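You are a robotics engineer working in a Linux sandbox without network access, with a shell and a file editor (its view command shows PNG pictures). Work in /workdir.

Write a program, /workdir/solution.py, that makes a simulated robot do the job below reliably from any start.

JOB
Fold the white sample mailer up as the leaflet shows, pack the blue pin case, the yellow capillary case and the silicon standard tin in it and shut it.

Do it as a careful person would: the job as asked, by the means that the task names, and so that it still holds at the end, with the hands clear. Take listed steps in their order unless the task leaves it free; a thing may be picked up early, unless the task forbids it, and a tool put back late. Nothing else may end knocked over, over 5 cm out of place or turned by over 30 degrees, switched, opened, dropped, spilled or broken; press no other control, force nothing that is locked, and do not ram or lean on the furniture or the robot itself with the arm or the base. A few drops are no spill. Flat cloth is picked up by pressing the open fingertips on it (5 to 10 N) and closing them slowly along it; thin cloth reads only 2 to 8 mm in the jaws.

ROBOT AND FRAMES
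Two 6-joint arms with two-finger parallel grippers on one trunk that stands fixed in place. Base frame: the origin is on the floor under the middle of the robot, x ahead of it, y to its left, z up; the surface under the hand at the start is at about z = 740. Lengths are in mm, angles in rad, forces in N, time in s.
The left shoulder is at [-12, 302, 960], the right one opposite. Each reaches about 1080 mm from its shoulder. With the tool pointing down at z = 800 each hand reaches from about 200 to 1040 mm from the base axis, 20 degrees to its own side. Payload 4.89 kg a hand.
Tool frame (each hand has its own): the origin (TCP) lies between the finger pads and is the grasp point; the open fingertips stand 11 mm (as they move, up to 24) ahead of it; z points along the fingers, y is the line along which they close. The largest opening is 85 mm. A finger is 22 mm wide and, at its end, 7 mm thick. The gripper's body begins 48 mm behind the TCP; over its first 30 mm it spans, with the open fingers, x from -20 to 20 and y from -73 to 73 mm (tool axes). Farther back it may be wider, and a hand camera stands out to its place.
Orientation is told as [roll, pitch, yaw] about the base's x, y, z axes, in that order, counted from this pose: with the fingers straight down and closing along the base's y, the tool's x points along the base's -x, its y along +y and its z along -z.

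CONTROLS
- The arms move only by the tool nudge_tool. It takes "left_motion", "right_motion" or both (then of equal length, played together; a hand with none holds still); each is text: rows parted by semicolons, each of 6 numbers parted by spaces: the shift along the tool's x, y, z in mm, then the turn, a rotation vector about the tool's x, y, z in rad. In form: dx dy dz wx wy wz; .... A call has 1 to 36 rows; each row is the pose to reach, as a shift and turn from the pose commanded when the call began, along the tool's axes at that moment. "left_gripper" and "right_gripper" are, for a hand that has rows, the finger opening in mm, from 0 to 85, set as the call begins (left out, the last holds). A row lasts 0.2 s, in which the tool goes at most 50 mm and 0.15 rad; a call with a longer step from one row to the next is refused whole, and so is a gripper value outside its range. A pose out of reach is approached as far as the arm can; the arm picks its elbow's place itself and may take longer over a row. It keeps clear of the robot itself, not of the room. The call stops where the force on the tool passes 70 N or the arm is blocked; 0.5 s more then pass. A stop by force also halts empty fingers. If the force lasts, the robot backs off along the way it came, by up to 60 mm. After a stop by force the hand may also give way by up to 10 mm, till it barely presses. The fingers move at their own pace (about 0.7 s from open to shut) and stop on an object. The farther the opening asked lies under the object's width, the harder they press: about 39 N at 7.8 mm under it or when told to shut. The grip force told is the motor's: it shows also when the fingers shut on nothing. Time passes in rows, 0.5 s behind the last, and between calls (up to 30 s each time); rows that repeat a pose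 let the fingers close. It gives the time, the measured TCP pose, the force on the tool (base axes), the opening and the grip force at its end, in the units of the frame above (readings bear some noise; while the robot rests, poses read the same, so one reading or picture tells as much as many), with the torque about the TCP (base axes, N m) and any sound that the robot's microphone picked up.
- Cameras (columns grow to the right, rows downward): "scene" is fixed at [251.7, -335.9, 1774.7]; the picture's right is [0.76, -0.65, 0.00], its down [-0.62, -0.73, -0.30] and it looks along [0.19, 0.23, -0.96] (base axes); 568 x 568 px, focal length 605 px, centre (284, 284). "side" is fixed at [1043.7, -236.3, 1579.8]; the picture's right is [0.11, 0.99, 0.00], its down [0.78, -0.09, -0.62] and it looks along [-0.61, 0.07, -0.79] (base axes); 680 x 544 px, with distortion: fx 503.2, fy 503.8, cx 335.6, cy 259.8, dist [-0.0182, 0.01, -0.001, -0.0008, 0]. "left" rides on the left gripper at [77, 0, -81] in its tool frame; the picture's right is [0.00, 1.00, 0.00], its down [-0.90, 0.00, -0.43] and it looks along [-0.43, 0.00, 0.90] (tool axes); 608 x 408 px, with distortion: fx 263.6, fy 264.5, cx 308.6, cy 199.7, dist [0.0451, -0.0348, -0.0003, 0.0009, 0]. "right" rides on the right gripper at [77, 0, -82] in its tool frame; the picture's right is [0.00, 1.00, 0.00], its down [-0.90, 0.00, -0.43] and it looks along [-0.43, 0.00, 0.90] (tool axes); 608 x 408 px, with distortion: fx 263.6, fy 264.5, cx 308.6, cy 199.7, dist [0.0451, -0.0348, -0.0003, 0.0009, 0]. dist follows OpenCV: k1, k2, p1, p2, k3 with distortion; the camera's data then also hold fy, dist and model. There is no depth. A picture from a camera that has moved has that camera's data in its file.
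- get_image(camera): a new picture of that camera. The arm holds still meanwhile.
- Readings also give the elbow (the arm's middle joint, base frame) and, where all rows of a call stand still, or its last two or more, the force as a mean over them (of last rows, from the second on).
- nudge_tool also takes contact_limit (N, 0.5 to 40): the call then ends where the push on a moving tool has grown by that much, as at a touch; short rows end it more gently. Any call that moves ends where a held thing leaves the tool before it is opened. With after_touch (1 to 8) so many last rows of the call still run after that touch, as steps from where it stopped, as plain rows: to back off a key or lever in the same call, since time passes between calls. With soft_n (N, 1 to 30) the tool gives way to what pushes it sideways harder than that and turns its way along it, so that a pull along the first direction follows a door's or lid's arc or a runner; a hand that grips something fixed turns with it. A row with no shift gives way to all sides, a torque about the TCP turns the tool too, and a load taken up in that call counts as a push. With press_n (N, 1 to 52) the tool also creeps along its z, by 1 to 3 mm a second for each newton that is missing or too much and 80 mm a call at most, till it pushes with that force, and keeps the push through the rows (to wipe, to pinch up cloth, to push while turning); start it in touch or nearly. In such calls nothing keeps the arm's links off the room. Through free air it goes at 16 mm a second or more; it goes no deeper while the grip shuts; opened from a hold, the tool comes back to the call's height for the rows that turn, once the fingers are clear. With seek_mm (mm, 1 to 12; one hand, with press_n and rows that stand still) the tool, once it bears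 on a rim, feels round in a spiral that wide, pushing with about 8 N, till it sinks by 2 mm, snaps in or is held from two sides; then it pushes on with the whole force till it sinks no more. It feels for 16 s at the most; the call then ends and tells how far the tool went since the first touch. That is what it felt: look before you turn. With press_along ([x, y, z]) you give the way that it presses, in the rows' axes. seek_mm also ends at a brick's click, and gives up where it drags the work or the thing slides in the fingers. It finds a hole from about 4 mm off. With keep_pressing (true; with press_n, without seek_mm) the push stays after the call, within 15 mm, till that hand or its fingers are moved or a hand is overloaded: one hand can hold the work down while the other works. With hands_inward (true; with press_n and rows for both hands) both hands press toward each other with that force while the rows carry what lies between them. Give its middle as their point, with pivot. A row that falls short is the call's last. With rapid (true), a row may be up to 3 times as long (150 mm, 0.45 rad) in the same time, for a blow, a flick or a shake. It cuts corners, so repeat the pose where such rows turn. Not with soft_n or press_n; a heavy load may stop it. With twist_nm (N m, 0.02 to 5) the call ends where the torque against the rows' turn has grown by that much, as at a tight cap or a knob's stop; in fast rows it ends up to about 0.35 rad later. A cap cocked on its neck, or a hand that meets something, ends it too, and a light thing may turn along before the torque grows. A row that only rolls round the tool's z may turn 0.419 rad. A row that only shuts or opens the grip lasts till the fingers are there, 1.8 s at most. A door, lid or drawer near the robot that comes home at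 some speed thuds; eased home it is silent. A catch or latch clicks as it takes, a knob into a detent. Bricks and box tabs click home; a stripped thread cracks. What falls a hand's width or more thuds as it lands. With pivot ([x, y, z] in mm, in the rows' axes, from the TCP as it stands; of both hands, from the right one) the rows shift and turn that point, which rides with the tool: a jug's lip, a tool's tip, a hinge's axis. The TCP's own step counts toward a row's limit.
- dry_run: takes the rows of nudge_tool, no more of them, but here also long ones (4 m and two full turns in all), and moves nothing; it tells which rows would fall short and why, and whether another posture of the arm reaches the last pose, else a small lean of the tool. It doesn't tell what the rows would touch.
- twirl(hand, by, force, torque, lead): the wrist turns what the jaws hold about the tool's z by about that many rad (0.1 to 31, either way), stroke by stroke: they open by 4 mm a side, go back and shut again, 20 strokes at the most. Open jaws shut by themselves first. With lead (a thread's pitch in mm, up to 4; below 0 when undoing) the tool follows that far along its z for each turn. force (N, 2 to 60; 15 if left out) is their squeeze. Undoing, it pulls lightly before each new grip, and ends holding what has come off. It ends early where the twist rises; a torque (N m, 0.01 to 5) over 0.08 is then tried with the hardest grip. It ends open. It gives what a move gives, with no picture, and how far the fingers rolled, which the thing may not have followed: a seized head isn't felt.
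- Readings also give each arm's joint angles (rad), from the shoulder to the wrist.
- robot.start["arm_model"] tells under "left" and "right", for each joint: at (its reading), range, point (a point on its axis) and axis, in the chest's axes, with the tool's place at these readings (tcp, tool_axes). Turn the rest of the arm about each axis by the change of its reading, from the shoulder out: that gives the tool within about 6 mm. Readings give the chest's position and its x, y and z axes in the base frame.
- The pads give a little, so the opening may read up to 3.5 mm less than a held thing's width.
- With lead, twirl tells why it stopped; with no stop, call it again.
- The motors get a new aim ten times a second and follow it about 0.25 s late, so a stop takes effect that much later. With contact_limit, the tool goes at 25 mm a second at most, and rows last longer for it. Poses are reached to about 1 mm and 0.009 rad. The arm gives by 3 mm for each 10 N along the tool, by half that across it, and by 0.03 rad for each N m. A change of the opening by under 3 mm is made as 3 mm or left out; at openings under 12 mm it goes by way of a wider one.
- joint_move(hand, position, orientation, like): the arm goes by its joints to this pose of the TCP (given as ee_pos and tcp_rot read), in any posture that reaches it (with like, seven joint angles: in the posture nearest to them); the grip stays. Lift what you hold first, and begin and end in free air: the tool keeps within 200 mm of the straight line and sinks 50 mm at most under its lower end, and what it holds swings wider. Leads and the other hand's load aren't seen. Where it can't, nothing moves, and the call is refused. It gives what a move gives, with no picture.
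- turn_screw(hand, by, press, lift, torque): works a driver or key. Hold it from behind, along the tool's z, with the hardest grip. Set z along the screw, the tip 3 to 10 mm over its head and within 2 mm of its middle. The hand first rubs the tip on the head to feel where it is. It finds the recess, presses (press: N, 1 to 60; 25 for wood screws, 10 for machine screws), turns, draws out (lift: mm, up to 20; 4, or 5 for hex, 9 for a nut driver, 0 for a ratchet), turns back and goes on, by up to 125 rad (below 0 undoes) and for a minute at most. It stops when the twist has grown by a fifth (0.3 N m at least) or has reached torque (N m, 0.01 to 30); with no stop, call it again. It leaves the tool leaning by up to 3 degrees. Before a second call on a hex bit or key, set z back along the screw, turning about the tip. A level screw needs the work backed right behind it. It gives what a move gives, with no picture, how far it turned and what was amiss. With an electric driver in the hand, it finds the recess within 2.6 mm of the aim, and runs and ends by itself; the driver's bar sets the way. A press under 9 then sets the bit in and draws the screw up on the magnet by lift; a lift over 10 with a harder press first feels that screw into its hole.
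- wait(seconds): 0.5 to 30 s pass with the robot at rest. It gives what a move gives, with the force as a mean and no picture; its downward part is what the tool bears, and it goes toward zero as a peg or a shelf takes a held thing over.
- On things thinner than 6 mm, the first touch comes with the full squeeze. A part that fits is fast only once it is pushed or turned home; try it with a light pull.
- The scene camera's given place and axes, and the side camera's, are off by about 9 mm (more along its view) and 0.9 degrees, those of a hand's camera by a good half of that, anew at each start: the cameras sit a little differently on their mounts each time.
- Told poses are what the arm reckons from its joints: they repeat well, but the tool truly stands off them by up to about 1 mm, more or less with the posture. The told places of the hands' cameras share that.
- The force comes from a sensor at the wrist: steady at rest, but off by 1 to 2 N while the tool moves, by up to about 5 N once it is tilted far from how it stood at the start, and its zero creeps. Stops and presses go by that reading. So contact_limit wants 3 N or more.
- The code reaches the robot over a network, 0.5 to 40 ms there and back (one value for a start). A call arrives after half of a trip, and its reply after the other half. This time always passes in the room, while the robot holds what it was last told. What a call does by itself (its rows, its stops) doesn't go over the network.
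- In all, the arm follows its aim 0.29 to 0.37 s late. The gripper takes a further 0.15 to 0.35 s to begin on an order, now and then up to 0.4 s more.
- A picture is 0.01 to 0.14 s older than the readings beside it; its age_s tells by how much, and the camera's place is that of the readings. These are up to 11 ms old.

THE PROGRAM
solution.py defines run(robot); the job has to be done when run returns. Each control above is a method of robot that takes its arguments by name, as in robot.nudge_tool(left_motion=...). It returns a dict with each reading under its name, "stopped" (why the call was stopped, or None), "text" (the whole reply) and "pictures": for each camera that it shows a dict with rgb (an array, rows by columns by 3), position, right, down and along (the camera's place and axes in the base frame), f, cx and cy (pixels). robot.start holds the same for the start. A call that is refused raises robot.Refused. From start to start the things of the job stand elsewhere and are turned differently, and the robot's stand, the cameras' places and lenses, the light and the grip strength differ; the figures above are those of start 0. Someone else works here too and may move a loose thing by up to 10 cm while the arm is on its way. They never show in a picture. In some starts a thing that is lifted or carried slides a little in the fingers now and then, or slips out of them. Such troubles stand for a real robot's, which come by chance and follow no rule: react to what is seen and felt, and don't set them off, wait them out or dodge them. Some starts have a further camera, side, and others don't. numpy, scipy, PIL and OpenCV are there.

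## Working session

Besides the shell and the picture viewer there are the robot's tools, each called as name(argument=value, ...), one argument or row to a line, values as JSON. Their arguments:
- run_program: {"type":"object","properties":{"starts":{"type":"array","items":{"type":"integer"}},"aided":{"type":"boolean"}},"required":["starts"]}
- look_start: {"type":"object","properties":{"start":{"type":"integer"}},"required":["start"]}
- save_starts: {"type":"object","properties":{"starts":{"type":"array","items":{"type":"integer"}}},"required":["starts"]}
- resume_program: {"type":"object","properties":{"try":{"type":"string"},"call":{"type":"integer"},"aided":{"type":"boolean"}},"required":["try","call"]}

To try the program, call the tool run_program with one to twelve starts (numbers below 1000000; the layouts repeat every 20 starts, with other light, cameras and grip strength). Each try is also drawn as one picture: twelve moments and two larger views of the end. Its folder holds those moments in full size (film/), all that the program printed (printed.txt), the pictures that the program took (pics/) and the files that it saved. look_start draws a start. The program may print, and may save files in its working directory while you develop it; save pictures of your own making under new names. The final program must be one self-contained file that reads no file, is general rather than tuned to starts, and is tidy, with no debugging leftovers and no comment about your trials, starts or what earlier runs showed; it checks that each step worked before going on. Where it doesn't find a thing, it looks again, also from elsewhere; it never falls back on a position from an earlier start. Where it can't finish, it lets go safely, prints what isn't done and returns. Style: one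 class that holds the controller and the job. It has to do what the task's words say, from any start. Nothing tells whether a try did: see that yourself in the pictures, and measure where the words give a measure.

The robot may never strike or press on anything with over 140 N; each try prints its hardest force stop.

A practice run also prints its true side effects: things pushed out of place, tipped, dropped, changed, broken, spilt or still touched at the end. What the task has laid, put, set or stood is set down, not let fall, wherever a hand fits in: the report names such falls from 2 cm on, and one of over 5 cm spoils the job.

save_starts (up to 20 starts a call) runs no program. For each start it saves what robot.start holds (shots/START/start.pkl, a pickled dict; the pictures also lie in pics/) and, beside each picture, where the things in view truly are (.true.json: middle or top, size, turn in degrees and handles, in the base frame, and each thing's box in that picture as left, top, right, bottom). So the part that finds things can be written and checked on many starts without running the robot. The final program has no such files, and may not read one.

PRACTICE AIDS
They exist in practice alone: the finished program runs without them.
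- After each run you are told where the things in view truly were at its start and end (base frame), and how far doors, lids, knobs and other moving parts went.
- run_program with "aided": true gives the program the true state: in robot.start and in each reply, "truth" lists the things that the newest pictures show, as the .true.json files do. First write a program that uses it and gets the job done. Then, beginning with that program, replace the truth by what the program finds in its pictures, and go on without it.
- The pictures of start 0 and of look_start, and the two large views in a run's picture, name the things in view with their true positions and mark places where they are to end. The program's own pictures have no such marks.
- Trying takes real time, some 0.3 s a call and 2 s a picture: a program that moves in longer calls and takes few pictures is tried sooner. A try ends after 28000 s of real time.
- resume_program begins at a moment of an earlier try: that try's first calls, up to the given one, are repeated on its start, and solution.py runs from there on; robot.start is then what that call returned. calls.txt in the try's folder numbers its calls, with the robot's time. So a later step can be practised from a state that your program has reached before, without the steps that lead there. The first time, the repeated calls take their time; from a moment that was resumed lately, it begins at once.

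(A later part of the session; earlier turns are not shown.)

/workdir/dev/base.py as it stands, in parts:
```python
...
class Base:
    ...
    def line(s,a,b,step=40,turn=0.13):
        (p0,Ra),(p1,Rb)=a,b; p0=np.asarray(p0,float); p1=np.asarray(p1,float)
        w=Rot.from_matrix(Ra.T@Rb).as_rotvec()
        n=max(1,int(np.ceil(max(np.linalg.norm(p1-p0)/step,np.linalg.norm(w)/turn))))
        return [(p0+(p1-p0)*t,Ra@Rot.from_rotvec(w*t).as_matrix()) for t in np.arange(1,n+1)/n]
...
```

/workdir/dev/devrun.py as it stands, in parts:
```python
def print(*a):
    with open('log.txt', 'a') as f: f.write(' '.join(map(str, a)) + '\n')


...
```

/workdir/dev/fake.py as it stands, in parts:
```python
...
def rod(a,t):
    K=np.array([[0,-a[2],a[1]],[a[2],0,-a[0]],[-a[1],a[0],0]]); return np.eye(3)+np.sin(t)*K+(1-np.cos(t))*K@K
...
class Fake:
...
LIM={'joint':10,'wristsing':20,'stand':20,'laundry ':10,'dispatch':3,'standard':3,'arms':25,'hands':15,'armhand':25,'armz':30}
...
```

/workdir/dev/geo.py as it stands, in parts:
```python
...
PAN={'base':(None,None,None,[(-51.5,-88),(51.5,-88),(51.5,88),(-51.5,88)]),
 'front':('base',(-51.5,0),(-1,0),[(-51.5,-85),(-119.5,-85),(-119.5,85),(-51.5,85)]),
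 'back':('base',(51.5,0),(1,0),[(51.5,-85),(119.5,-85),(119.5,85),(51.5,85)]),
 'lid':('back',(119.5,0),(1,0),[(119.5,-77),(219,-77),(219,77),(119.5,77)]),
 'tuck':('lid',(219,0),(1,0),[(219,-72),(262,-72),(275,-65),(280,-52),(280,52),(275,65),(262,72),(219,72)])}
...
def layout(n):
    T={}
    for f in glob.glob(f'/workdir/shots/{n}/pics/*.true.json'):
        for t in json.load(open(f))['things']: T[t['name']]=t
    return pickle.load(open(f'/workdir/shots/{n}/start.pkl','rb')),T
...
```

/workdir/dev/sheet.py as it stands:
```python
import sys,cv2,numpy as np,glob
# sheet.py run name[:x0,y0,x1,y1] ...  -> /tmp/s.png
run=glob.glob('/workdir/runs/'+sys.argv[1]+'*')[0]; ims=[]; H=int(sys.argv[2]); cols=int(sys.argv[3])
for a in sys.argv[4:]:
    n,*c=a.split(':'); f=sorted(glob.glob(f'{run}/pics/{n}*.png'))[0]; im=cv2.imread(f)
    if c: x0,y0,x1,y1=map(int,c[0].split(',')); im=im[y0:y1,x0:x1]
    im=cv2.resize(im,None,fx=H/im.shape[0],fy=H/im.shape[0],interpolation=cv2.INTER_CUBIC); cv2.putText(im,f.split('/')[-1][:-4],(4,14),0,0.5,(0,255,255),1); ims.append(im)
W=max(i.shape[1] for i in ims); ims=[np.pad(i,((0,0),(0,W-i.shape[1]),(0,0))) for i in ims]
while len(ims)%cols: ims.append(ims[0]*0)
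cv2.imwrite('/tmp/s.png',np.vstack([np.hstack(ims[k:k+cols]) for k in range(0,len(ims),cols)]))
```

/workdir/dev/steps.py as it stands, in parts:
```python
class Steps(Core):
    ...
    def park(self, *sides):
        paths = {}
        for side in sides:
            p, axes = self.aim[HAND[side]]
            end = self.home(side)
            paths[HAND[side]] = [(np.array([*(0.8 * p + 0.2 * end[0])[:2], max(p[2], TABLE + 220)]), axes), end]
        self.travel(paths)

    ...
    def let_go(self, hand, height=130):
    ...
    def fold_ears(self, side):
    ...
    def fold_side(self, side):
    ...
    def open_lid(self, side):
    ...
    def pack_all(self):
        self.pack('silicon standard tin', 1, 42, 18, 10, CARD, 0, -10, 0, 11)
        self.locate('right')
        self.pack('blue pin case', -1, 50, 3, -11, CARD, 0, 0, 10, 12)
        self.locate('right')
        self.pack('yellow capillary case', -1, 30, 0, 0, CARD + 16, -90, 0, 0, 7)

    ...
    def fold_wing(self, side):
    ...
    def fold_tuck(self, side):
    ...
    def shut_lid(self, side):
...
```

View /tmp/s.png

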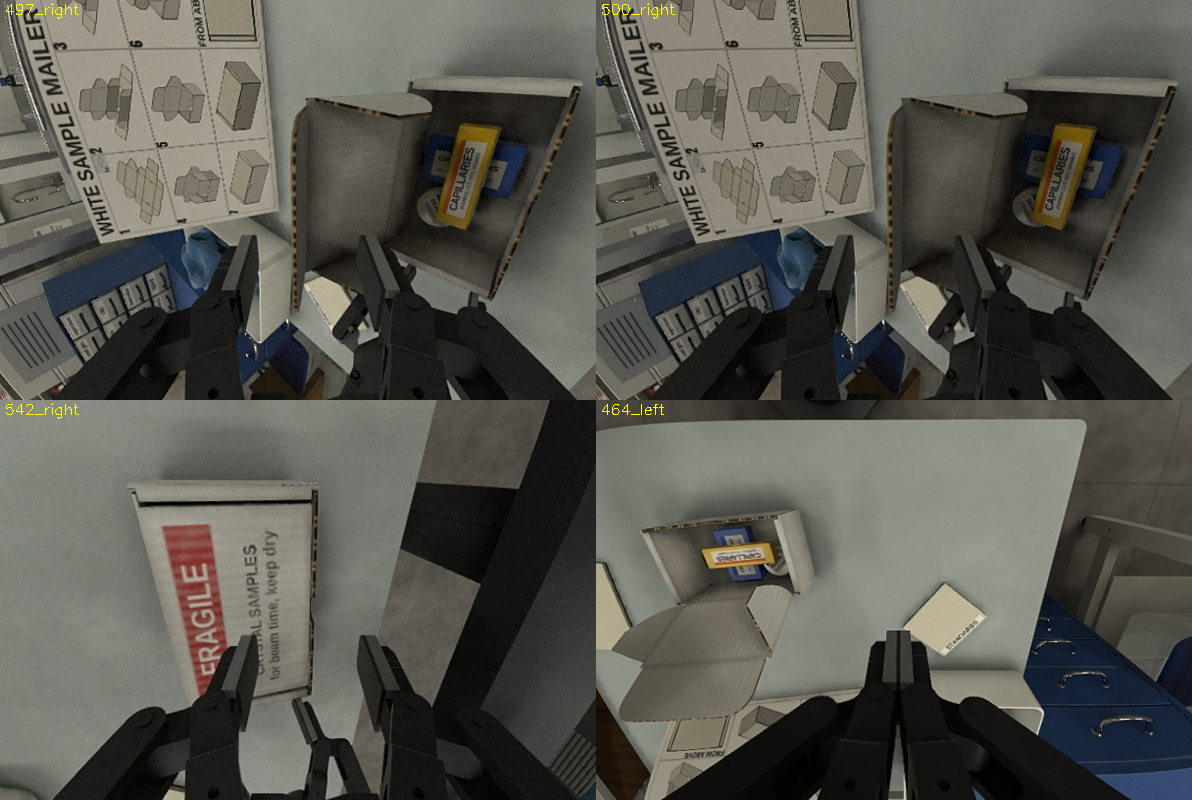

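View /workdir/runs/035_start12/film.png

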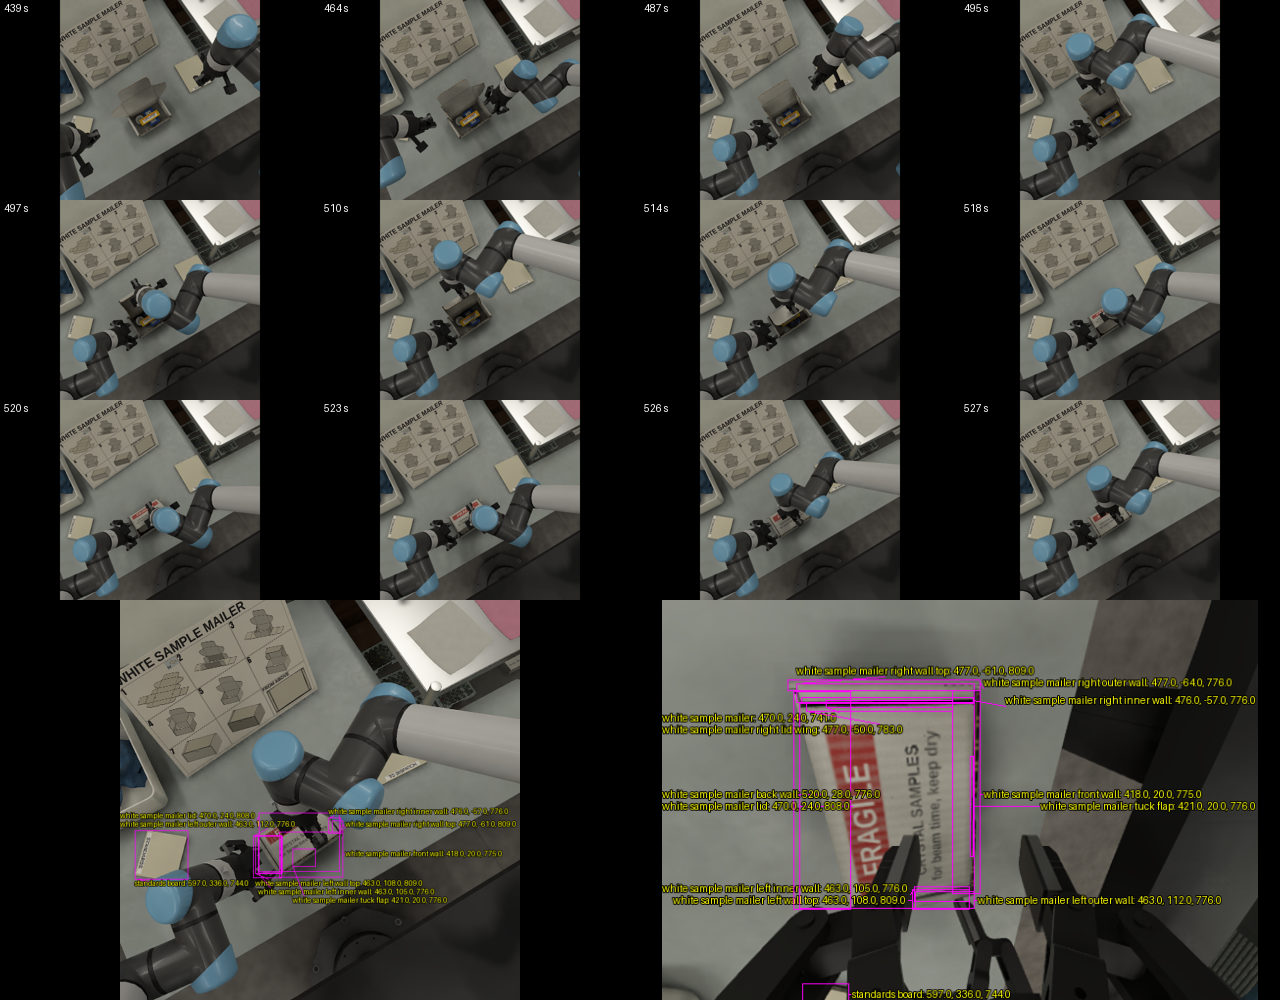

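```bash
cd /workdir && cat dev/fake.py dev/geo.py; ls shots/0 shots/0/pics
```

```text
import sys; sys.path.insert(0,'/workdir/dev')
from geo import *
import importlib.util
D=np.diag([-1.,1,-1])
def rod(a,t):
    K=np.array([[0,-a[2],a[1]],[a[2],0,-a[0]],[-a[1],a[0],0]]); return np.eye(3)+np.sin(t)*K+(1-np.cos(t))*K@K
class FArm(Arm):
    def fk(s,q):
        R=np.eye(3); t=np.zeros(3); P=[]; s.A=[]
        for k in range(6):
            P.append(R@s.pt[k]+t); a=s.ax[k]/np.linalg.norm(s.ax[k]); s.A.append(R@a); Rk=rod(a,q[k]-s.q0[k])
            t=t+R@(s.pt[k]-Rk@s.pt[k]); R=R@Rk
        return R@s.tcp+t,R@s.Rt,np.array(P)
    def ik(s,p,R,q):
        q=q.copy()
        for i in range(6):
            a,b,P=s.fk(q); E=R@b.T; e=np.r_[(p-a)/200,0.5*np.array([E[2,1]-E[1,2],E[0,2]-E[2,0],E[1,0]-E[0,1]])]
            if np.linalg.norm(e)<2e-3: break
            A=np.array(s.A); J=np.vstack([np.cross(A,a-P).T/200,A.T]); q+=np.linalg.solve(J.T@J+1e-4*np.eye(6),J.T@e)
        return q,np.linalg.norm(e)
class Fake:
    class Refused(Exception): pass
    def __init__(s,n,dang=0):
        s.start,s.T=layout(n); s.arm={h:FArm(s.start,h) for h in ('left','right')}; s.q={h:a.q0.copy() for h,a in s.arm.items()}
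        s.pose={h:(np.array(s.start[h+'_ee_pos'],float),Rot.from_euler('xyz',s.start[h+'_tcp_rot']).as_matrix()@D) for h in s.arm}
        s.w={h:85 for h in s.arm}; s.worst={}; s.stage=''; s.t=0; s.geo={}
        m=s.T['white sample mailer']; a=np.radians(m['yaw']+90); s.c=np.array(m['centre'][:2]); s.a=a
        P=np.vstack([v[3] for v in PAN.values()]); s.xmax=(P[:,0]*np.cos(a)-P[:,1]*np.sin(a)).max()+s.c[0]
        for h in s.arm: s.update(h)
    def update(s,h):
        s.q[h],e=s.arm[h].ik(*s.pose[h],s.q[h]); H=hand(*s.pose[h],s.w[h]); s.geo[h]=(armpts(s.arm[h],s.q[h]),np.vstack(list(H.values()))[::5]); return e
    def rec(s,k,v,info=''):
        k=(s.stage,k)
        if k not in s.worst or v<s.worst[k][0]: s.worst[k]=(v,info,s.t)
    def obst(s,P):
        out={}
        t=s.T.get('mailer leaflet'); 
        if t:
            b=np.radians(t['yaw']+90); d=P[:,:2]-t['centre'][:2]; u=d@[np.cos(b),np.sin(b)]+96.5; v=np.abs(d@[-np.sin(b),np.cos(b)])-210
        else: u=P[:,0]-s.xmax; v=np.abs(P[:,1]+100)-260
        z=P[:,2]-740; out['stand']=np.max([(z*193-u*265)/328-5,v,z-265,-u],0).min()
        for k in ('laundry basket','dispatch board','standards board'):
            t=s.T.get(k)
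            if t:
                b=np.radians(t['yaw']); d=P[:,:2]-t['centre'][:2]
                out[k[:8]]=np.max([np.abs(d@[np.cos(b),np.sin(b)])-t['size'][0]/2,np.abs(d@[-np.sin(b),np.cos(b)])-t['size'][1]/2,z-(90 if k[0]=='l' else 24)],0).min()
        return out
    def nudge_tool(s,**a):
        rows={h:np.array([[float(x) for x in r.split()] for r in a[h+'_motion'].split(';')]) for h in s.arm if h+'_motion' in a}
        base=dict(s.pose); n=len(next(iter(rows.values()))); assert n<=36; stopped=None
        for h in rows: s.w[h]=a.get(h+'_gripper',s.w[h])
        for i in range(n):
            s.t+=0.2
            for h,r in rows.items():
                p0,R0=base[h]; p=p0+R0@r[i,:3]; R=R0@Rot.from_rotvec(r[i,3:]).as_matrix()
                if 'press_along' in a and i==n-1 and not r.any(): p=p+R0@np.array(a['press_along'])*8
                assert np.linalg.norm(p-s.pose[h][0])<=58.1
                s.pose[h]=(p,R)
                if 'contact_limit' in a and (grip(s.w[h])['pad']@R.T+p)[:,2].min()<740.5: stopped='as much as was asked'
                e=s.update(h); q=s.q[h]; g=s.arm[h].rng
                m=np.minimum(q-g[:,0],g[:,1]-q); s.rec('joint',np.degrees(m.min()) if e<0.01 else -99,h[0]+str(m.argmin()))
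                s.rec('wristsing',np.degrees(np.arcsin(abs(np.sin(q[4])))),h[0])
                for k,v in s.obst(s.geo[h][1]).items(): s.rec(k,v,h[0])
                A=np.vstack([v for k,v in s.geo[h][0].items() if k!='w3'])
                for k,v in s.obst(A).items(): s.rec(k,v-55,h[0]+'arm')
                s.rec('armz',A[:,2].min()-740-55,h[0])
            (a1,h1),(a2,h2)=s.geo['left'],s.geo['right']
            d=min((np.linalg.norm(x[::2,None]-y[::2],axis=-1).min()-(115 if 'fore' in (i,j) else 100),i+j) for i,x in a1.items() for j,y in a2.items()); s.rec('arms',*d)
            t1,t2=cKDTree(h1),cKDTree(h2); s.rec('hands',t1.query(h2[::2],distance_upper_bound=100)[0].min())
            s.rec('armhand',min(t1.query(np.vstack([a2['fore'],a2['w1'],a2['w2']]),distance_upper_bound=200)[0].min(),t2.query(np.vstack([a1['fore'],a1['w1'],a1['w2']]),distance_upper_bound=200)[0].min())-60)
            if stopped: break
        s.t+=0.5
        return s.reply(stopped)
    def reply(s,stopped=None):
        r={'stopped':stopped,'text':'','clock':s.t}
        for h,(p,R) in s.pose.items(): r.update({h+'_ee_pos':p,h+'_tcp_rot':Rot.from_matrix(R@D).as_euler('xyz'),h+'_ft_force':[0,0,0],h+'_grip_width':s.w[h],h+'_grasp_force':0})
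        return r
    def wait(s,seconds): s.t+=seconds; return s.reply()
LIM={'joint':10,'wristsing':20,'stand':20,'laundry ':10,'dispatch':3,'standard':3,'arms':25,'hands':15,'armhand':25,'armz':30}
def check(n,script,src):
    g={}; exec(src,g); g['print']=lambda *a:None
    f=Fake(n)
    class J(g['Steps']):
        def locate(s,*a,**k): pass
        def show(s,*a): pass
        def note(s,*a): pass
    j=J(f); j.origin=np.array([*f.c,740.]); j.axes=rod([0,0,1],f.a); g['j']=j
    for l in script:
        f.stage=l[2:22]; exec(l,g)
    return '%d(%.0f) t=%.0f '%(n,np.degrees(f.a),f.t)+' | '.join('%s %s %.0f %s@%.0f'%(k[0],k[1],*v) for k,v in f.worst.items() if v[0]<LIM[k[1]])
if __name__=='__main__':
    from multiprocessing import Pool
    src=open('/workdir/dev/core.py').read()+open('/workdir/dev/steps.py').read()
    ns=range(20) if len(sys.argv)<3 else eval(sys.argv[2])
    with Pool(2) as p:
        for r in p.starmap(check,[(n,sys.argv[1].split('; '),src) for n in ns]): print(r)
import numpy as np, pickle, glob, json, cv2
from scipy.spatial import cKDTree
from scipy.spatial.transform import Rotation as Rot
from scipy.optimize import least_squares
def mir(p): return [(x,-y) for x,y in p]
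# name: parent, hinge point (flat), fold direction (outward unit), polygon (flat)
PAN={'base':(None,None,None,[(-51.5,-88),(51.5,-88),(51.5,88),(-51.5,88)]),
 'front':('base',(-51.5,0),(-1,0),[(-51.5,-85),(-119.5,-85),(-119.5,85),(-51.5,85)]),
 'back':('base',(51.5,0),(1,0),[(51.5,-85),(119.5,-85),(119.5,85),(51.5,85)]),
 'lid':('back',(119.5,0),(1,0),[(119.5,-77),(219,-77),(219,77),(119.5,77)]),
 'tuck':('lid',(219,0),(1,0),[(219,-72),(262,-72),(275,-65),(280,-52),(280,52),(275,65),(262,72),(219,72)])}
for s,n in ((1,'L'),(-1,'R')):
    f=(lambda p:p) if s>0 else mir
    ear=[(54,84.7),(54,128),(58,132),(100,132),(115.7,105.7),(115.7,84.7)]
    PAN['be'+n]=('back',(0,s*84.7),(0,s),f(ear))
    PAN['fe'+n]=('front',(0,s*84.7),(0,s),f([(-x,y) for x,y in ear]))
    PAN['wing'+n]=('lid',(0,s*77),(0,s),f([(122,77),(126,92),(135,106),(150,124),(165,136),(193,136),(213,77)]))
    PAN['out'+n]=('base',(0,s*88),(0,s),f([(-53,88),(53,88),(53,156),(-53,156)]))
    PAN['top'+n]=('out'+n,(0,s*156),(0,s),f([(-53,156),(53,156),(53,163),(-53,163)]))
    PAN['in'+n]=('top'+n,(0,s*163),(0,s),f([(-48,163),(48,163),(45.5,229),(-45.5,229)]))
def fk(ang):
    T={}
    for n,(par,hp,d,poly) in PAN.items():
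        if par is None: T[n]=(np.eye(3),np.array([0,0,1.25])); continue
        R=Rot.from_rotvec(np.cross([*d,0],[0,0,1])*np.radians(ang.get(n,0))).as_matrix(); h=np.array([*hp,0.])
        Rp,tp=T[par]; T[n]=(Rp@R,tp+Rp@(h-R@h))
    return T
def polydist(xy,poly):
    poly=np.array(poly,float); a=poly; b=np.roll(poly,-1,0); e=b-a
    t=np.clip(((xy[:,None]-a)*e).sum(-1)/(e*e).sum(-1),0,1); d=np.linalg.norm(xy[:,None]-a-t[...,None]*e,axis=-1).min(1)
    cr=e[:,0]*(xy[:,None,1]-a[:,1])-e[:,1]*(xy[:,None,0]-a[:,0]); ins=(cr>=0).all(1)|(cr<=0).all(1)
    return np.where(ins,0,d)
def boxpts(lo,hi,d=4):
    g=[np.linspace(a,b,max(2,int(np.ceil((b-a)/d))+1)) for a,b in zip(lo,hi)]
    I=np.stack(np.meshgrid(*[np.arange(len(x)) for x in g],indexing='ij'),-1).reshape(-1,3)
    m=np.any((I==0)|(I==[len(x)-1 for x in g]),1); I=I[m]
    return np.stack([g[k][I[:,k]] for k in range(3)],1)
def link(a,b,r,hx,d=4):
    a,b=np.array(a,float),np.array(b,float); n=int(np.linalg.norm(b-a)/d)+2; P=[]
    for c in np.linspace(a,b,n):
        for t in np.linspace(0,2*np.pi,8,endpoint=False):
            for x in np.linspace(-hx,hx,4): P.append([x,c[0]+r*np.cos(t),c[1]+r*np.sin(t)])
    return np.array(P)
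def cyl(r,z0,z1,d=6):
    return np.array([[r*np.cos(t),r*np.sin(t),z] for z in np.arange(z0,z1+.1,d) for t in np.linspace(0,2*np.pi,int(2*np.pi*r/d),endpoint=False)])
_g={}
def grip(w):
    w=round(w)
    if w in _g: return _g[w]
    a=w/2-5.7; J1=np.array([13.2+a,60.9+np.sqrt(57.49**2-a*a)]); J2=J1+[18,-6.5]; tip=J1[1]+44.5
    q=np.radians(46*(1-w/85)); D=np.array([30.6,54.9])+np.array([[np.cos(q),-np.sin(q)],[np.sin(q),np.cos(q)]])@[31.5,-3.76]
    pad=boxpts([-11,w/2,tip-37.5],[11,w/2+7,tip],3); 
    rest=np.vstack([boxpts([-11,w/2+7,tip-37.5],[11,w/2+12,tip-8],4),link(J1,J2,6,13),link((w/2+10,tip-34),J2,6,13),link((w/2+9,tip-11),J2+[3,0],3,11),link(J2,D,6,13),link(D,(30.6,54.9),6,13),link((13.2,60.9),J1,6,19.5)])
    both=lambda P:np.vstack([P,P*[1,-1,1]])-[0,0,138.2]
    body=np.vstack([boxpts([-20,-37.5,60],[20,37.5,75],5),boxpts([-15,-10,75],[15,10,88],5),boxpts([-60,-22,23],[-37,22,63],5),cyl(37.5,0,60),cyl(45,-160,0,10),boxpts([20,-15,15],[70,15,30],6)])-[0,0,138.2]
    _g[w]={'pad':both(pad),'link':both(rest),'body':body,'cam':boxpts([62,-22,-117],[100,22,-78],5)}
    return _g[w]
def hand(p,R,w): return {k:p+v@R.T for k,v in grip(w).items()}
def clear(H,ang,skip=(),thr=8):
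    """H: hand parts in box frame. returns sorted list of near contacts"""
    T=fk(ang); out=[]
    for k,P in H.items():
        z=P[:,2].min()
        if z<thr and (k,'table') not in skip: out.append((round(z,1),k,'table'))
        for n,(R,t) in T.items():
            if (k,n) in skip: continue
            L=(P-t)@R; m=np.abs(L[:,2])<thr+2
            if m.any():
                d=np.hypot(polydist(L[m,:2],PAN[n][3]),L[m,2]).min()-1.25
                if d<thr: out.append((round(d,1),k,n))
    return sorted(out)
def handhand(A,B):
    a=np.vstack(list(A.values())); b=np.vstack(list(B.values())); return cKDTree(a).query(b)[0].min()
class Arm:
    def __init__(s,start,h):
        m=start['arm_model'][h]; s.i=[0,1,3,4,5,6]
        s.q0=np.array(m['at'])[s.i]; s.rng=np.array(m['range'])[s.i]; C=np.array(start['chest position'])
        s.pt=np.array(m['point'])[s.i]+C; s.ax=np.array(m['axis'])[s.i]; s.tcp=np.array(m['tcp'])+C; s.Rt=np.array(m['tool_axes']).T
    def fk(s,q):
        R=np.eye(3); t=np.zeros(3); P=[]
        for k in range(6):
            P.append(R@s.pt[k]+t); Rk=Rot.from_rotvec(s.ax[k]*(q[k]-s.q0[k])).as_matrix()
            t=t+R@(s.pt[k]-Rk@s.pt[k]); R=R@Rk
        return R@s.tcp+t,R@s.Rt,np.array(P)
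    def ik(s,p,R,q=None):
        def f(q):
            a,b,_=s.fk(q); return np.r_[(a-p)/200,Rot.from_matrix(b@R.T).as_rotvec()]
        r=least_squares(f,s.q0 if q is None else q,method='lm'); return r.x,np.linalg.norm(r.fun)
def layout(n):
    T={}
    for f in glob.glob(f'/workdir/shots/{n}/pics/*.true.json'):
        for t in json.load(open(f))['things']: T[t['name']]=t
    return pickle.load(open(f'/workdir/shots/{n}/start.pkl','rb')),T
def armpts(arm,q):
    p,R,P=arm.fk(q); w3=P[5]-100*R[:,2]; u=(P[4]-P[3])/np.linalg.norm(P[4]-P[3]); v=(w3-P[4])/np.linalg.norm(w3-P[4])
    seg={'fore':(P[2],P[3]),'w1':(P[3]-20*u,P[4]),'w2':(P[4]-20*v,w3),'w3':(w3-20*R[:,2],P[5]+30*R[:,2])}
    return {k:np.linspace(a,b,int(np.linalg.norm(b-a)/10)+2) for k,(a,b) in seg.items()}
def armdist(A,B):
    return min((cKDTree(a).query(b)[0].min(),i,j) for i,a in A.items() for j,b in B.items())
shots/0:
pics
start.pkl

shots/0/pics:
000_left.json
000_left.png
000_left.true.json
000_right.json
000_right.png
000_right.true.json
000_scene.json
000_scene.png
000_scene.true.json
000_side.json
000_side.png
000_side.true.json
```

```bash
cd /workdir && cat > /tmp/lay.py <<'EOF'
import sys; sys.path.insert(0,'/workdir/dev')
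from geo import *
W=400; ims=[]
for n in range(20):
    s,T=layout(n); im=np.full((300,W,3),255,np.uint8)
    uv=lambda P:np.stack([200-(P[...,1]+0)/3.4,300-(P[...,0]-100)/3.0*3.0/3.4],-1).astype(np.int32)
    m=T['white sample mailer']; a=np.radians(m['yaw']+90); R=np.array([[np.cos(a),-np.sin(a)],[np.sin(a),np.cos(a)]])
    for k,v in PAN.items(): cv2.polylines(im,[uv(np.array(v[3])@R.T+m['centre'][:2])],True,(0,0,0),1)
    for k,t in T.items():
        if k.startswith('white sample') or 'size' not in t: continue
        b=np.radians(t.get('yaw',0)); Rb=np.array([[np.cos(b),-np.sin(b)],[np.sin(b),np.cos(b)]])
        P=np.array([[1,1],[1,-1],[-1,-1],[-1,1]])*np.array(t['size'][:2])/2
        col={'blue pin case':(255,0,0),'yellow capillary case':(0,200,255),'silicon standard tin':(120,120,120),'laundry basket':(0,0,255),'mailer leaflet':(0,160,0)}.get(k,(200,0,200))
        cv2.polylines(im,[uv(P@Rb.T+t['centre'][:2])],True,col,1)
    for h in ('left','right'): cv2.circle(im,tuple(int(v) for v in uv(np.array(s[h+'_ee_pos'][:2]))),3,(0,0,0),-1)
    for y in (-300,0,300): cv2.line(im,tuple(int(v) for v in uv(np.array([100,y]))),tuple(int(v) for v in uv(np.array([130,y]))),(0,0,0))
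    cv2.putText(im,'%d (%d,%d) %d'%(n,*m['centre'][:2],m['yaw']+90),(3,14),0,0.5,(0,0,0),1); cv2.rectangle(im,(0,0),(W-1,299),(0,0,0)); ims.append(im)
    if n==0: print(list(T))
cv2.imwrite('/tmp/s.png',np.vstack([np.hstack(ims[k:k+4]) for k in range(0,20,4)]))
EOF
python3 /tmp/lay.py
```

```text
['white sample mailer', 'blue pin case', 'white sample mailer inside', 'yellow capillary case', 'silicon standard tin', 'lint-free cloth', 'white sample mailer left wall top', 'white sample mailer left outer wall', 'white sample mailer left inner wall', 'white sample mailer left back ear', 'white sample mailer left front ear', 'dispatch board', 'white sample mailer left lid wing', 'white sample mailer back wall', 'white sample mailer front wall', 'mailer leaflet']
```

View /tmp/s.png

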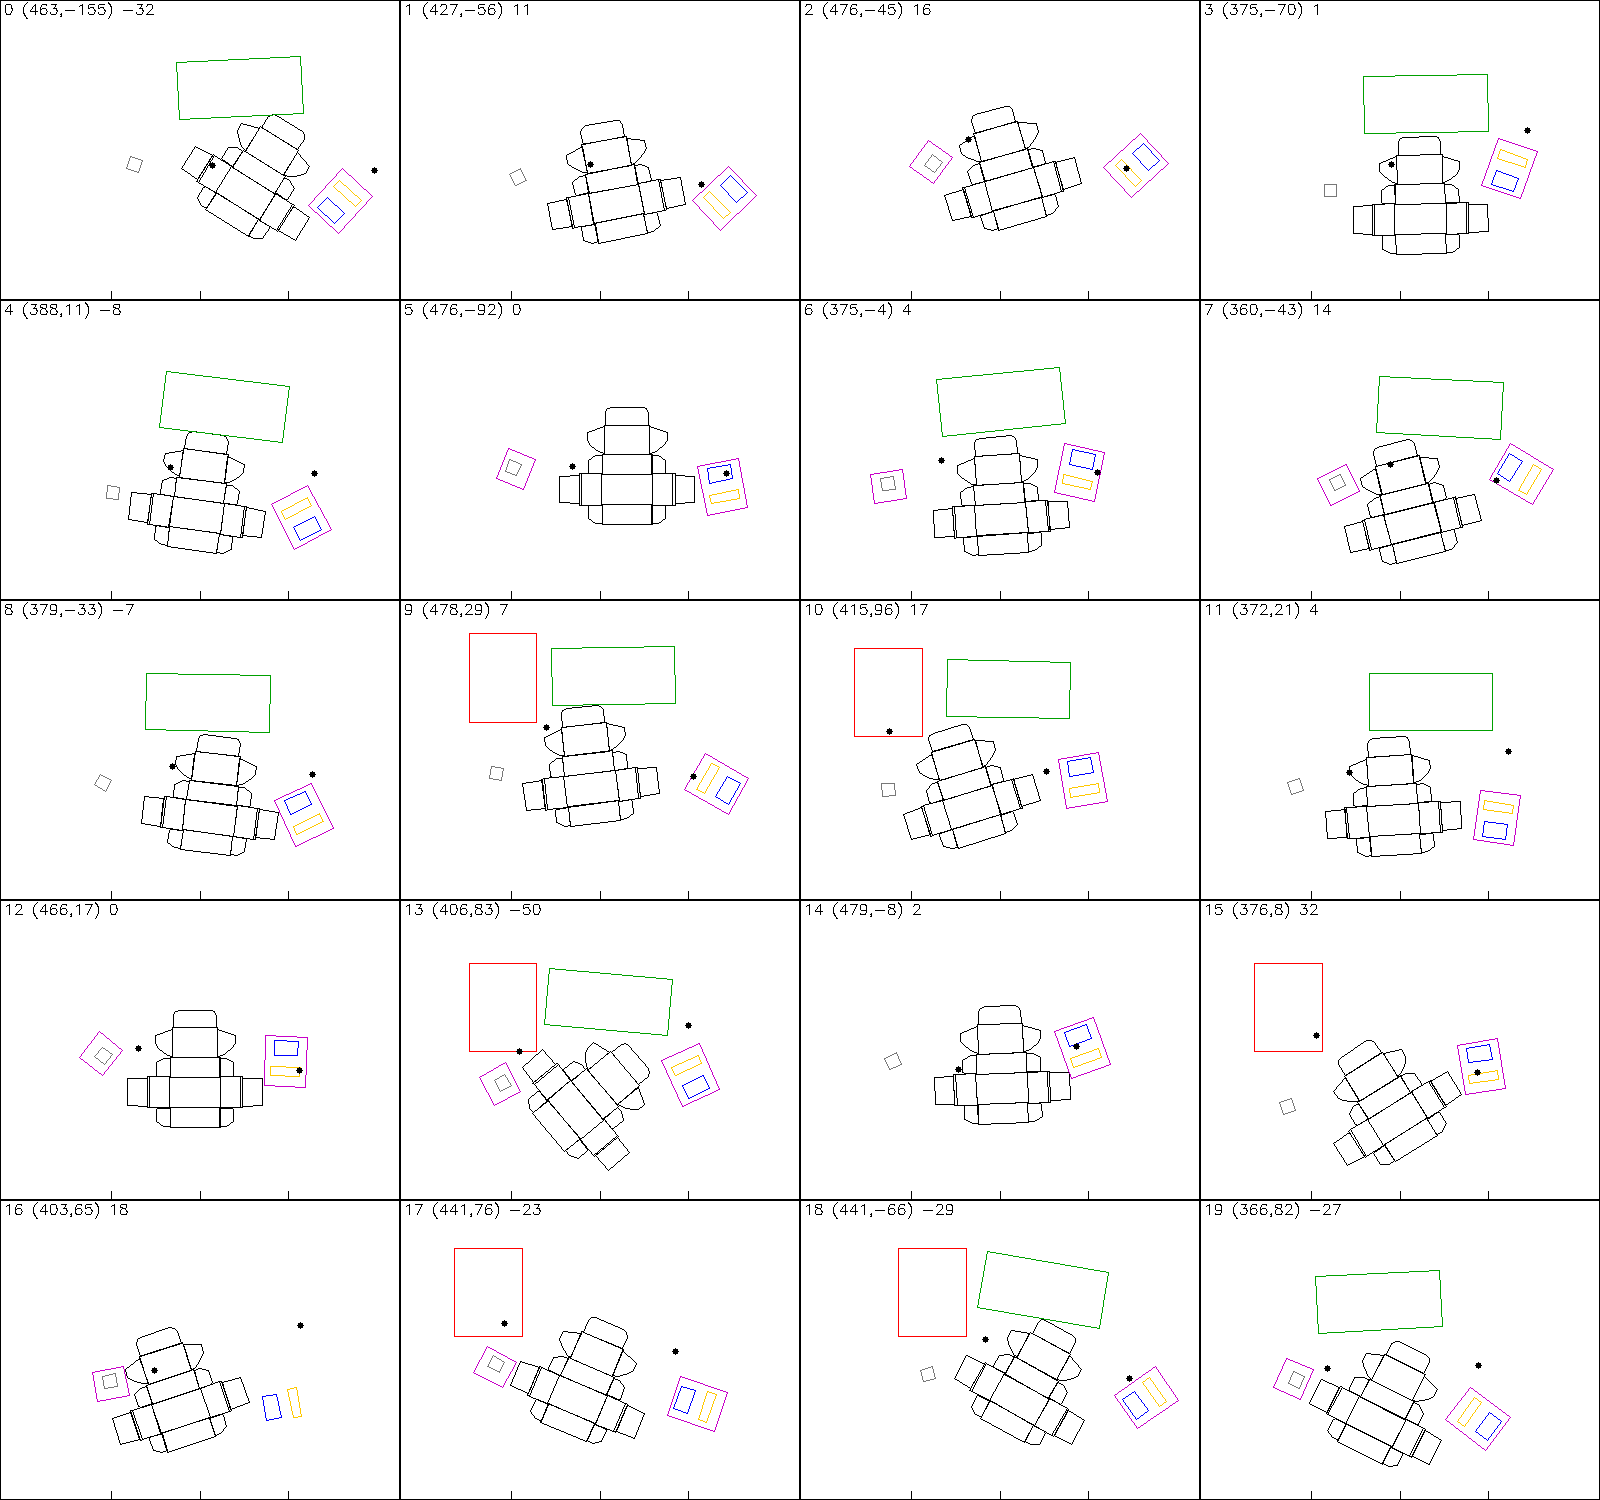

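```bash
cd /workdir && cat > /tmp/grid.py <<'EOF'
import sys; sys.path.insert(0,'/workdir/dev')
from fake import *
src=open('/workdir/dev/core.py').read()+open('/workdir/dev/steps.py').read()
script=['j.fold_ears(-1)','j.fold_ears(1)','j.fold_side(-1)','j.fold_side(1)','j.open_lid(1);j.park(1)','j.fold_wing(1);j.let_go("right");j.park(1,-1)','j.fold_wing(-1)','j.fold_tuck(-1)','j.shut_lid(-1)']
def one(x,y,h):
    g={}; exec(src,g); g['print']=lambda *a:None
    f=Fake(12); f.obst=lambda P:{}
    class J(g['Steps']):
        def locate(s,*a,**k): pass
        def show(s,*a): pass
        def note(s,*a): pass
    j=J(f); j.origin=np.array([x,y,740.]); j.axes=rod([0,0,1],np.radians(h)); g['j']=j; j.park(1,-1); f.worst={}
    for l in script:
        f.stage=l; exec(l,g)
    return '%d %d %d  joint '%(x,y,h)+' '.join('%4.0f%s'%f.worst[l,'joint'][:2] for l in script)+' | '+' '.join('%s %s %.0f'%(k[0][2:14],k[1],v[0]) for k,v in f.worst.items() if k[1]!='joint' and v[0]<LIM[k[1]])
from multiprocessing import Pool
with Pool(2) as p:
    for r in p.starmap(one,eval(sys.argv[1])): print(r)
EOF
time python3 /tmp/grid.py "[(x,y,h) for x in (370,420,470) for y in (-80,0,80) for h in (-15,0,15)]"
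```

```text
370 -80 -15  joint   -7r2   22r2   -1r2   20r2   47l2    6r2   17r2   26r2   27r2 | fold_side(-1 arms 22 fold_side(-1 armhand 17 fold_side(1) arms 22 fold_side(1) armhand 17
370 -80 0  joint    4r2   14l2    4r2   17l2   47l2   13r2   26r2   25r2   24r2 | fold_side(-1 arms 22 fold_side(-1 armhand 17 fold_side(1) arms 22 fold_side(1) armhand 17
370 -80 15  joint    4r2    9l2   12r2    7l2   47l2   22r2   22l2   22r2   21r2 | fold_side(-1 arms 22 fold_side(-1 armhand 17 fold_side(1) arms 22 fold_side(1) armhand 17
370 0 -15  joint   -1r2   13l2    1r2   18l2   42l2   13r2   22r2   28r2   38r2 | fold_side(-1 arms 22 fold_side(-1 armhand 17 fold_side(1) arms 22 fold_side(1) armhand 17
370 0 0  joint    7r2    7l2   11r2   11l2   42l2   19r2   19l2   36r2   34r2 | fold_side(-1 arms 22 fold_side(-1 armhand 17 fold_side(1) arms 22 fold_side(1) armhand 17
370 0 15  joint   13r2   -1l2   18r2    1l2   42l2   22l2   13l2   32r2   31r2 | fold_side(-1 arms 22 fold_side(-1 armhand 17 fold_side(1) arms 22 fold_side(1) armhand 18
370 80 -15  joint    9r2    4l2    7r2   12l2   38l2   22r2   22l2   31r4   47r4 | fold_side(-1 arms 22 fold_side(-1 armhand 17 fold_side(1) arms 22 fold_side(1) armhand 17
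370 80 0  joint   14r2    4l2   17r2    4l2   37l2   26l2   13l2   40r4   46r2 | fold_side(-1 arms 22 fold_side(-1 armhand 17 fold_side(1) arms 22 fold_side(1) armhand 18
370 80 15  joint   22l2   -7l2   19l2   -1l2   37l2   17l2    6l2   43r2   42r2 | fold_side(-1 arms 22 fold_side(-1 armhand 17 fold_side(1) arms 22 fold_side(1) armhand 17
420 -80 -15  joint    1r2   28l2    6r2   25r2   51l2   12r2   24r2   31r2   31r2 | fold_side(-1 arms 22 fold_side(-1 armhand 17 fold_side(1) arms 22 fold_side(1) armhand 17
420 -80 0  joint   10r2   20l2   12r2   24l2   51l2   20r2   32l2   30r2   28r2 | fold_side(-1 arms 22 fold_side(-1 armhand 17 fold_side(1) arms 22 fold_side(1) armhand 17
420 -80 15  joint   10r2   14l2   20r2   13l2   51l2   29r2   27l2   26r2   25r2 | fold_side(-1 arms 22 fold_side(-1 armhand 17 fold_side(1) arms 22 fold_side(1) armhand 17
420 0 -15  joint    6r2   18l2    8r2   25l2   46l2   19r2   28r2   34r2   42r2 | fold_side(-1 arms 22 fold_side(-1 armhand 17 fold_side(1) arms 22 fold_side(1) armhand 17
420 0 0  joint   14r2   14l2   18r2   18l2   46l2   25r2   25l2   40r2   38r2 | fold_side(-1 arms 22 fold_side(-1 armhand 17 fold_side(1) arms 22 fold_side(1) armhand 17
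420 0 15  joint   18r2    6l2   25r2    8l2   46l2   28l2   19l2   36r2   35r2 | fold_side(-1 arms 22 fold_side(-1 armhand 17 fold_side(1) arms 22 fold_side(1) armhand 18
420 80 -15  joint   14r2   10l2   13r2   20l2   42l2   27r2   29l2   33r4   48r4 | fold_side(-1 arms 22 fold_side(-1 armhand 17 fold_side(1) arms 22 fold_side(1) armhand 17
420 80 0  joint   20r2   10l2   24r2   12l2   42l2   32r2   20l2   43r4   50r2 | fold_side(-1 arms 22 fold_side(-1 armhand 17 fold_side(1) arms 22 fold_side(1) armhand 18
420 80 15  joint   28r2    1l2   25l2    6l2   41l2   24l2   12l2   46r2   46r2 | fold_side(-1 arms 22 fold_side(-1 armhand 17 fold_side(1) arms 22 fold_side(1) armhand 17
470 -80 -15  joint    8r2   33l2   13r2   32r2   56l2   20r2   30r2   37r2   36r2 | fold_side(-1 arms 22 fold_side(-1 armhand 17 fold_side(1) arms 22 fold_side(1) armhand 17
470 -80 0  joint   15r2   26l2   19r2   32l2   56l2   28r2   39l2   34r2   33r2 | fold_side(-1 arms 22 fold_side(-1 armhand 17 fold_side(1) arms 22 fold_side(1) armhand 17
470 -80 15  joint   16r2   19l2   27r2   20l2   56l2   37r2   33l2   31r2   31r2 | fold_side(-1 arms 22 fold_side(-1 armhand 17 fold_side(1) arms 22 fold_side(1) armhand 17
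470 0 -15  joint   12r2   24l2   15r2   32l2   51l2   25r2   34r2   39r4   46r2 | fold_side(-1 arms 22 fold_side(-1 armhand 17 fold_side(1) arms 22 fold_side(1) armhand 17
470 0 0  joint   21r2   21l2   24r2   24l2   51l2   32r2   32l2   44r2   43r2 | fold_side(-1 arms 22 fold_side(-1 armhand 17 fold_side(1) arms 22 fold_side(1) armhand 17
470 0 15  joint   24r2   12l2   32r2   15l2   51l2   34l2   25l2   40r2   40r2 | fold_side(-1 arms 22 fold_side(-1 armhand 17 fold_side(1) arms 22 fold_side(1) armhand 18
470 80 -15  joint   19r2   16l2   20r2   27l2   48l2   33r2   37l2   35r4   49r4 | fold_side(-1 arms 22 fold_side(-1 armhand 17 fold_side(1) arms 22 fold_side(1) armhand 17
470 80 0  joint   26r2   15l2   32r2   19l2   47l2   39r2   28l2   45r2   54r2 | fold_side(-1 arms 22 fold_side(-1 armhand 17 fold_side(1) arms 22 fold_side(1) armhand 18
470 80 15  joint   33r2    8l2   31l2   13l2   46l2   30l2   20l2   32r2   51r2 | fold_side(-1 arms 22 fold_side(-1 armhand 17 fold_side(1) arms 22 fold_side(1) armhand 17
real	0m31.760s
user	0m56.201s
sys	0m0.188s
```

```bash
cd /workdir && ls runs; cat runs/033_start12/pics/405_left.json; echo; python3 - <<'EOF'
import sys; sys.path.insert(0,'/workdir/dev')
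from geo import *
for n in range(20):
    s,T=layout(n); m=T['white sample mailer']; print(n,m['centre'],m.get('foot_top_z'),m['size'],list(s['pictures']),[round(s['pictures'][c]['f']) for c in s['pictures']], np.round(s['chest position']))
print({k:(v if k!='rgb' else v.shape) for k,v in s['pictures']['left'].items()})
EOF
ls runs/022_start12/pics | grep png | tr '\n' ' '
```

```text
002_start9
003_start12
004_start12
005_start12
006_start12
007_start12
008_start12
009_start12
010_start12
011_start12
012_start12
013_start14
013_start3
013_start32
014_start12
014_start13
014_start15
015_start12
016_start12
017_start12
018_start12
019_start12
020_start12
021_start12
022_start12
023_start12
024_start12
025_start12
026_start12
027_start12
028_start12
029_start12
030_start12
031_start12
032_start12
033_start12
034_start12
035_start12
{"position": [365.0, 252.1, 1135.9], "right": [-0.0041, 1.0, -0.0027], "down": [0.9026, 0.0048, 0.4306], "along": [0.4306, -0.0007, -0.9026], "f": 263.6, "cx": 308.6, "cy": 199.7, "fy": 264.5, "dist": [0.0451, -0.0348, -0.0003, 0.0009, 0], "model": "radial", "age_s": 0.048}
0 [463.0, -155.0, 741.0] [740.0, 743.0] [176.0, 103.0, 3.0] ['scene', 'right', 'left', 'side'] [605, 264, 264, 503] [  0.  -0. 960.]
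1 [427.0, -56.0, 741.0] [740.0, 743.0] [176.0, 103.0, 3.0] ['scene', 'right', 'left', 'side'] [532, 264, 264, 592] [ -0.   0. 960.]
2 [476.0, -45.0, 741.0] [740.0, 743.0] [176.0, 103.0, 3.0] ['scene', 'right', 'left', 'side'] [468, 264, 264, 557] [ -0.  -0. 960.]
3 [375.0, -70.0, 741.0] [740.0, 743.0] [176.0, 103.0, 3.0] ['scene', 'right', 'left', 'side'] [532, 264, 264, 737] [  0.   0. 960.]
4 [388.0, 11.0, 741.0] [740.0, 743.0] [176.0, 103.0, 3.0] ['scene', 'right', 'left', 'side'] [490, 264, 264, 660] [ -0.  -0. 960.]
5 [476.0, -92.0, 741.0] [740.0, 743.0] [176.0, 103.0, 3.0] ['scene', 'right', 'left', 'side'] [405, 264, 264, 704] [  0.  -0. 960.]
6 [375.0, -4.0, 741.0] [740.0, 743.0] [176.0, 103.0, 3.0] ['scene', 'right', 'left', 'side'] [468, 264, 264, 537] [  0.   0. 960.]
7 [360.0, -43.0, 741.0] [740.0, 743.0] [176.0, 103.0, 3.0] ['scene', 'right', 'left', 'side'] [566, 264, 264, 676] [ -0.  -0. 960.]
8 [379.0, -33.0, 741.0] [740.0, 743.0] [176.0, 103.0, 3.0] ['scene', 'right', 'left', 'side'] [496, 264, 264, 639] [  0.   0. 960.]
9 [478.0, 29.0, 741.0] [740.0, 743.0] [176.0, 103.0, 3.0] ['scene', 'right', 'left', 'side'] [461, 264, 264, 580] [  0.   0. 960.]
10 [415.0, 96.0, 741.0] [740.0, 743.0] [176.0, 103.0, 3.0] ['scene', 'right', 'left', 'side'] [511, 264, 264, 563] [ -0.  -0. 960.]
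11 [372.0, 21.0, 741.0] [740.0, 743.0] [176.0, 103.0, 3.0] ['scene', 'right', 'left', 'side'] [458, 264, 264, 544] [  0.  -0. 960.]
12 [466.0, 17.0, 741.0] [740.0, 743.0] [176.0, 103.0, 3.0] ['scene', 'right', 'left', 'side'] [563, 264, 264, 566] [  0.  -0. 960.]
13 [406.0, 83.0, 741.0] [740.0, 743.0] [176.0, 103.0, 3.0] ['scene', 'right', 'left', 'side'] [453, 264, 264, 737] [  0.  -0. 960.]
14 [479.0, -8.0, 742.0] [740.0, 743.0] [176.0, 103.0, 3.0] ['scene', 'right', 'left', 'side'] [704, 264, 264, 658] [ -0.  -0. 960.]
15 [376.0, 8.0, 741.0] [740.0, 743.0] [176.0, 103.0, 3.0] ['scene', 'right', 'left', 'side'] [574, 264, 264, 659] [  0.   0. 960.]
16 [403.0, 65.0, 741.0] [740.0, 743.0] [176.0, 103.0, 3.0] ['scene', 'right', 'left', 'side'] [472, 264, 264, 618] [  0.   0. 960.]
17 [441.0, 76.0, 741.0] [740.0, 743.0] [176.0, 103.0, 3.0] ['scene', 'right', 'left', 'side'] [525, 264, 264, 657] [ -0.   0. 960.]
18 [441.0, -66.0, 741.0] [740.0, 743.0] [176.0, 103.0, 3.0] ['scene', 'right', 'left', 'side'] [473, 264, 264, 719] [  0.  -0. 960.]
19 [366.0, 82.0, 741.0] [740.0, 743.0] [176.0, 103.0, 3.0] ['scene', 'right', 'left', 'side'] [534, 264, 264, 589] [ -0.   0. 960.]
{'position': array([ 467.7,  245.7, 1115.7]), 'right': array([-8.e-04,  1.e+00, -6.e-04]), 'down': array([0.9025, 0.001 , 0.4306]), 'along': array([ 4.306e-01, -3.000e-04, -9.025e-01]), 'f': 263.6, 'cx': 308.6, 'cy': 199.7, 'fy': 264.5, 'dist': array([ 0.0451, -0.0348, -0.0003,  0.0009,  0.    ]), 'model': 'radial', 'age_s': 0.029, 'rgb': (408, 608, 3)}
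076_scene.png 077_left.png 080_right.png 086_left.png 087_scene.png 092_right.png 093_scene.png 094_right.png 099_left.png 100_scene.png 103_right.png 104_scene.png 107_right.png 111_left.png 116_right.png 117_scene.png 121_left.png 122_scene.png 123_left.png 127_right.png 128_scene.png 131_left.png 132_scene.png 134_left.png 135_scene.png 137_left.png 138_scene.png 141_left.png 142_right.png 143_scene.png 144_left.png 148_right.png 154_scene.png 156_scene.png 158_scene.png 161_right.png 162_scene.png 166_right.png 169_right.png 170_scene.png 172_right.png 173_scene.png 175_right.png 176_scene.png 178_right.png 179_scene.png 181_right.png 182_scene.png 184_right.png 185_scene.png 187_right.png 188_scene.png 190_right.png 191_scene.png 194_right.png 195_scene.png 198_left.png 199_right.png 200_scene.png 
```

```bash
cd /workdir && python3 dev/sheet.py 022 600 2 077_left:20,60,320,330 121_left:40,60,340,330 141_left:40,60,340,330 199_right:150,0,450,270
```

```text
(no output)
```

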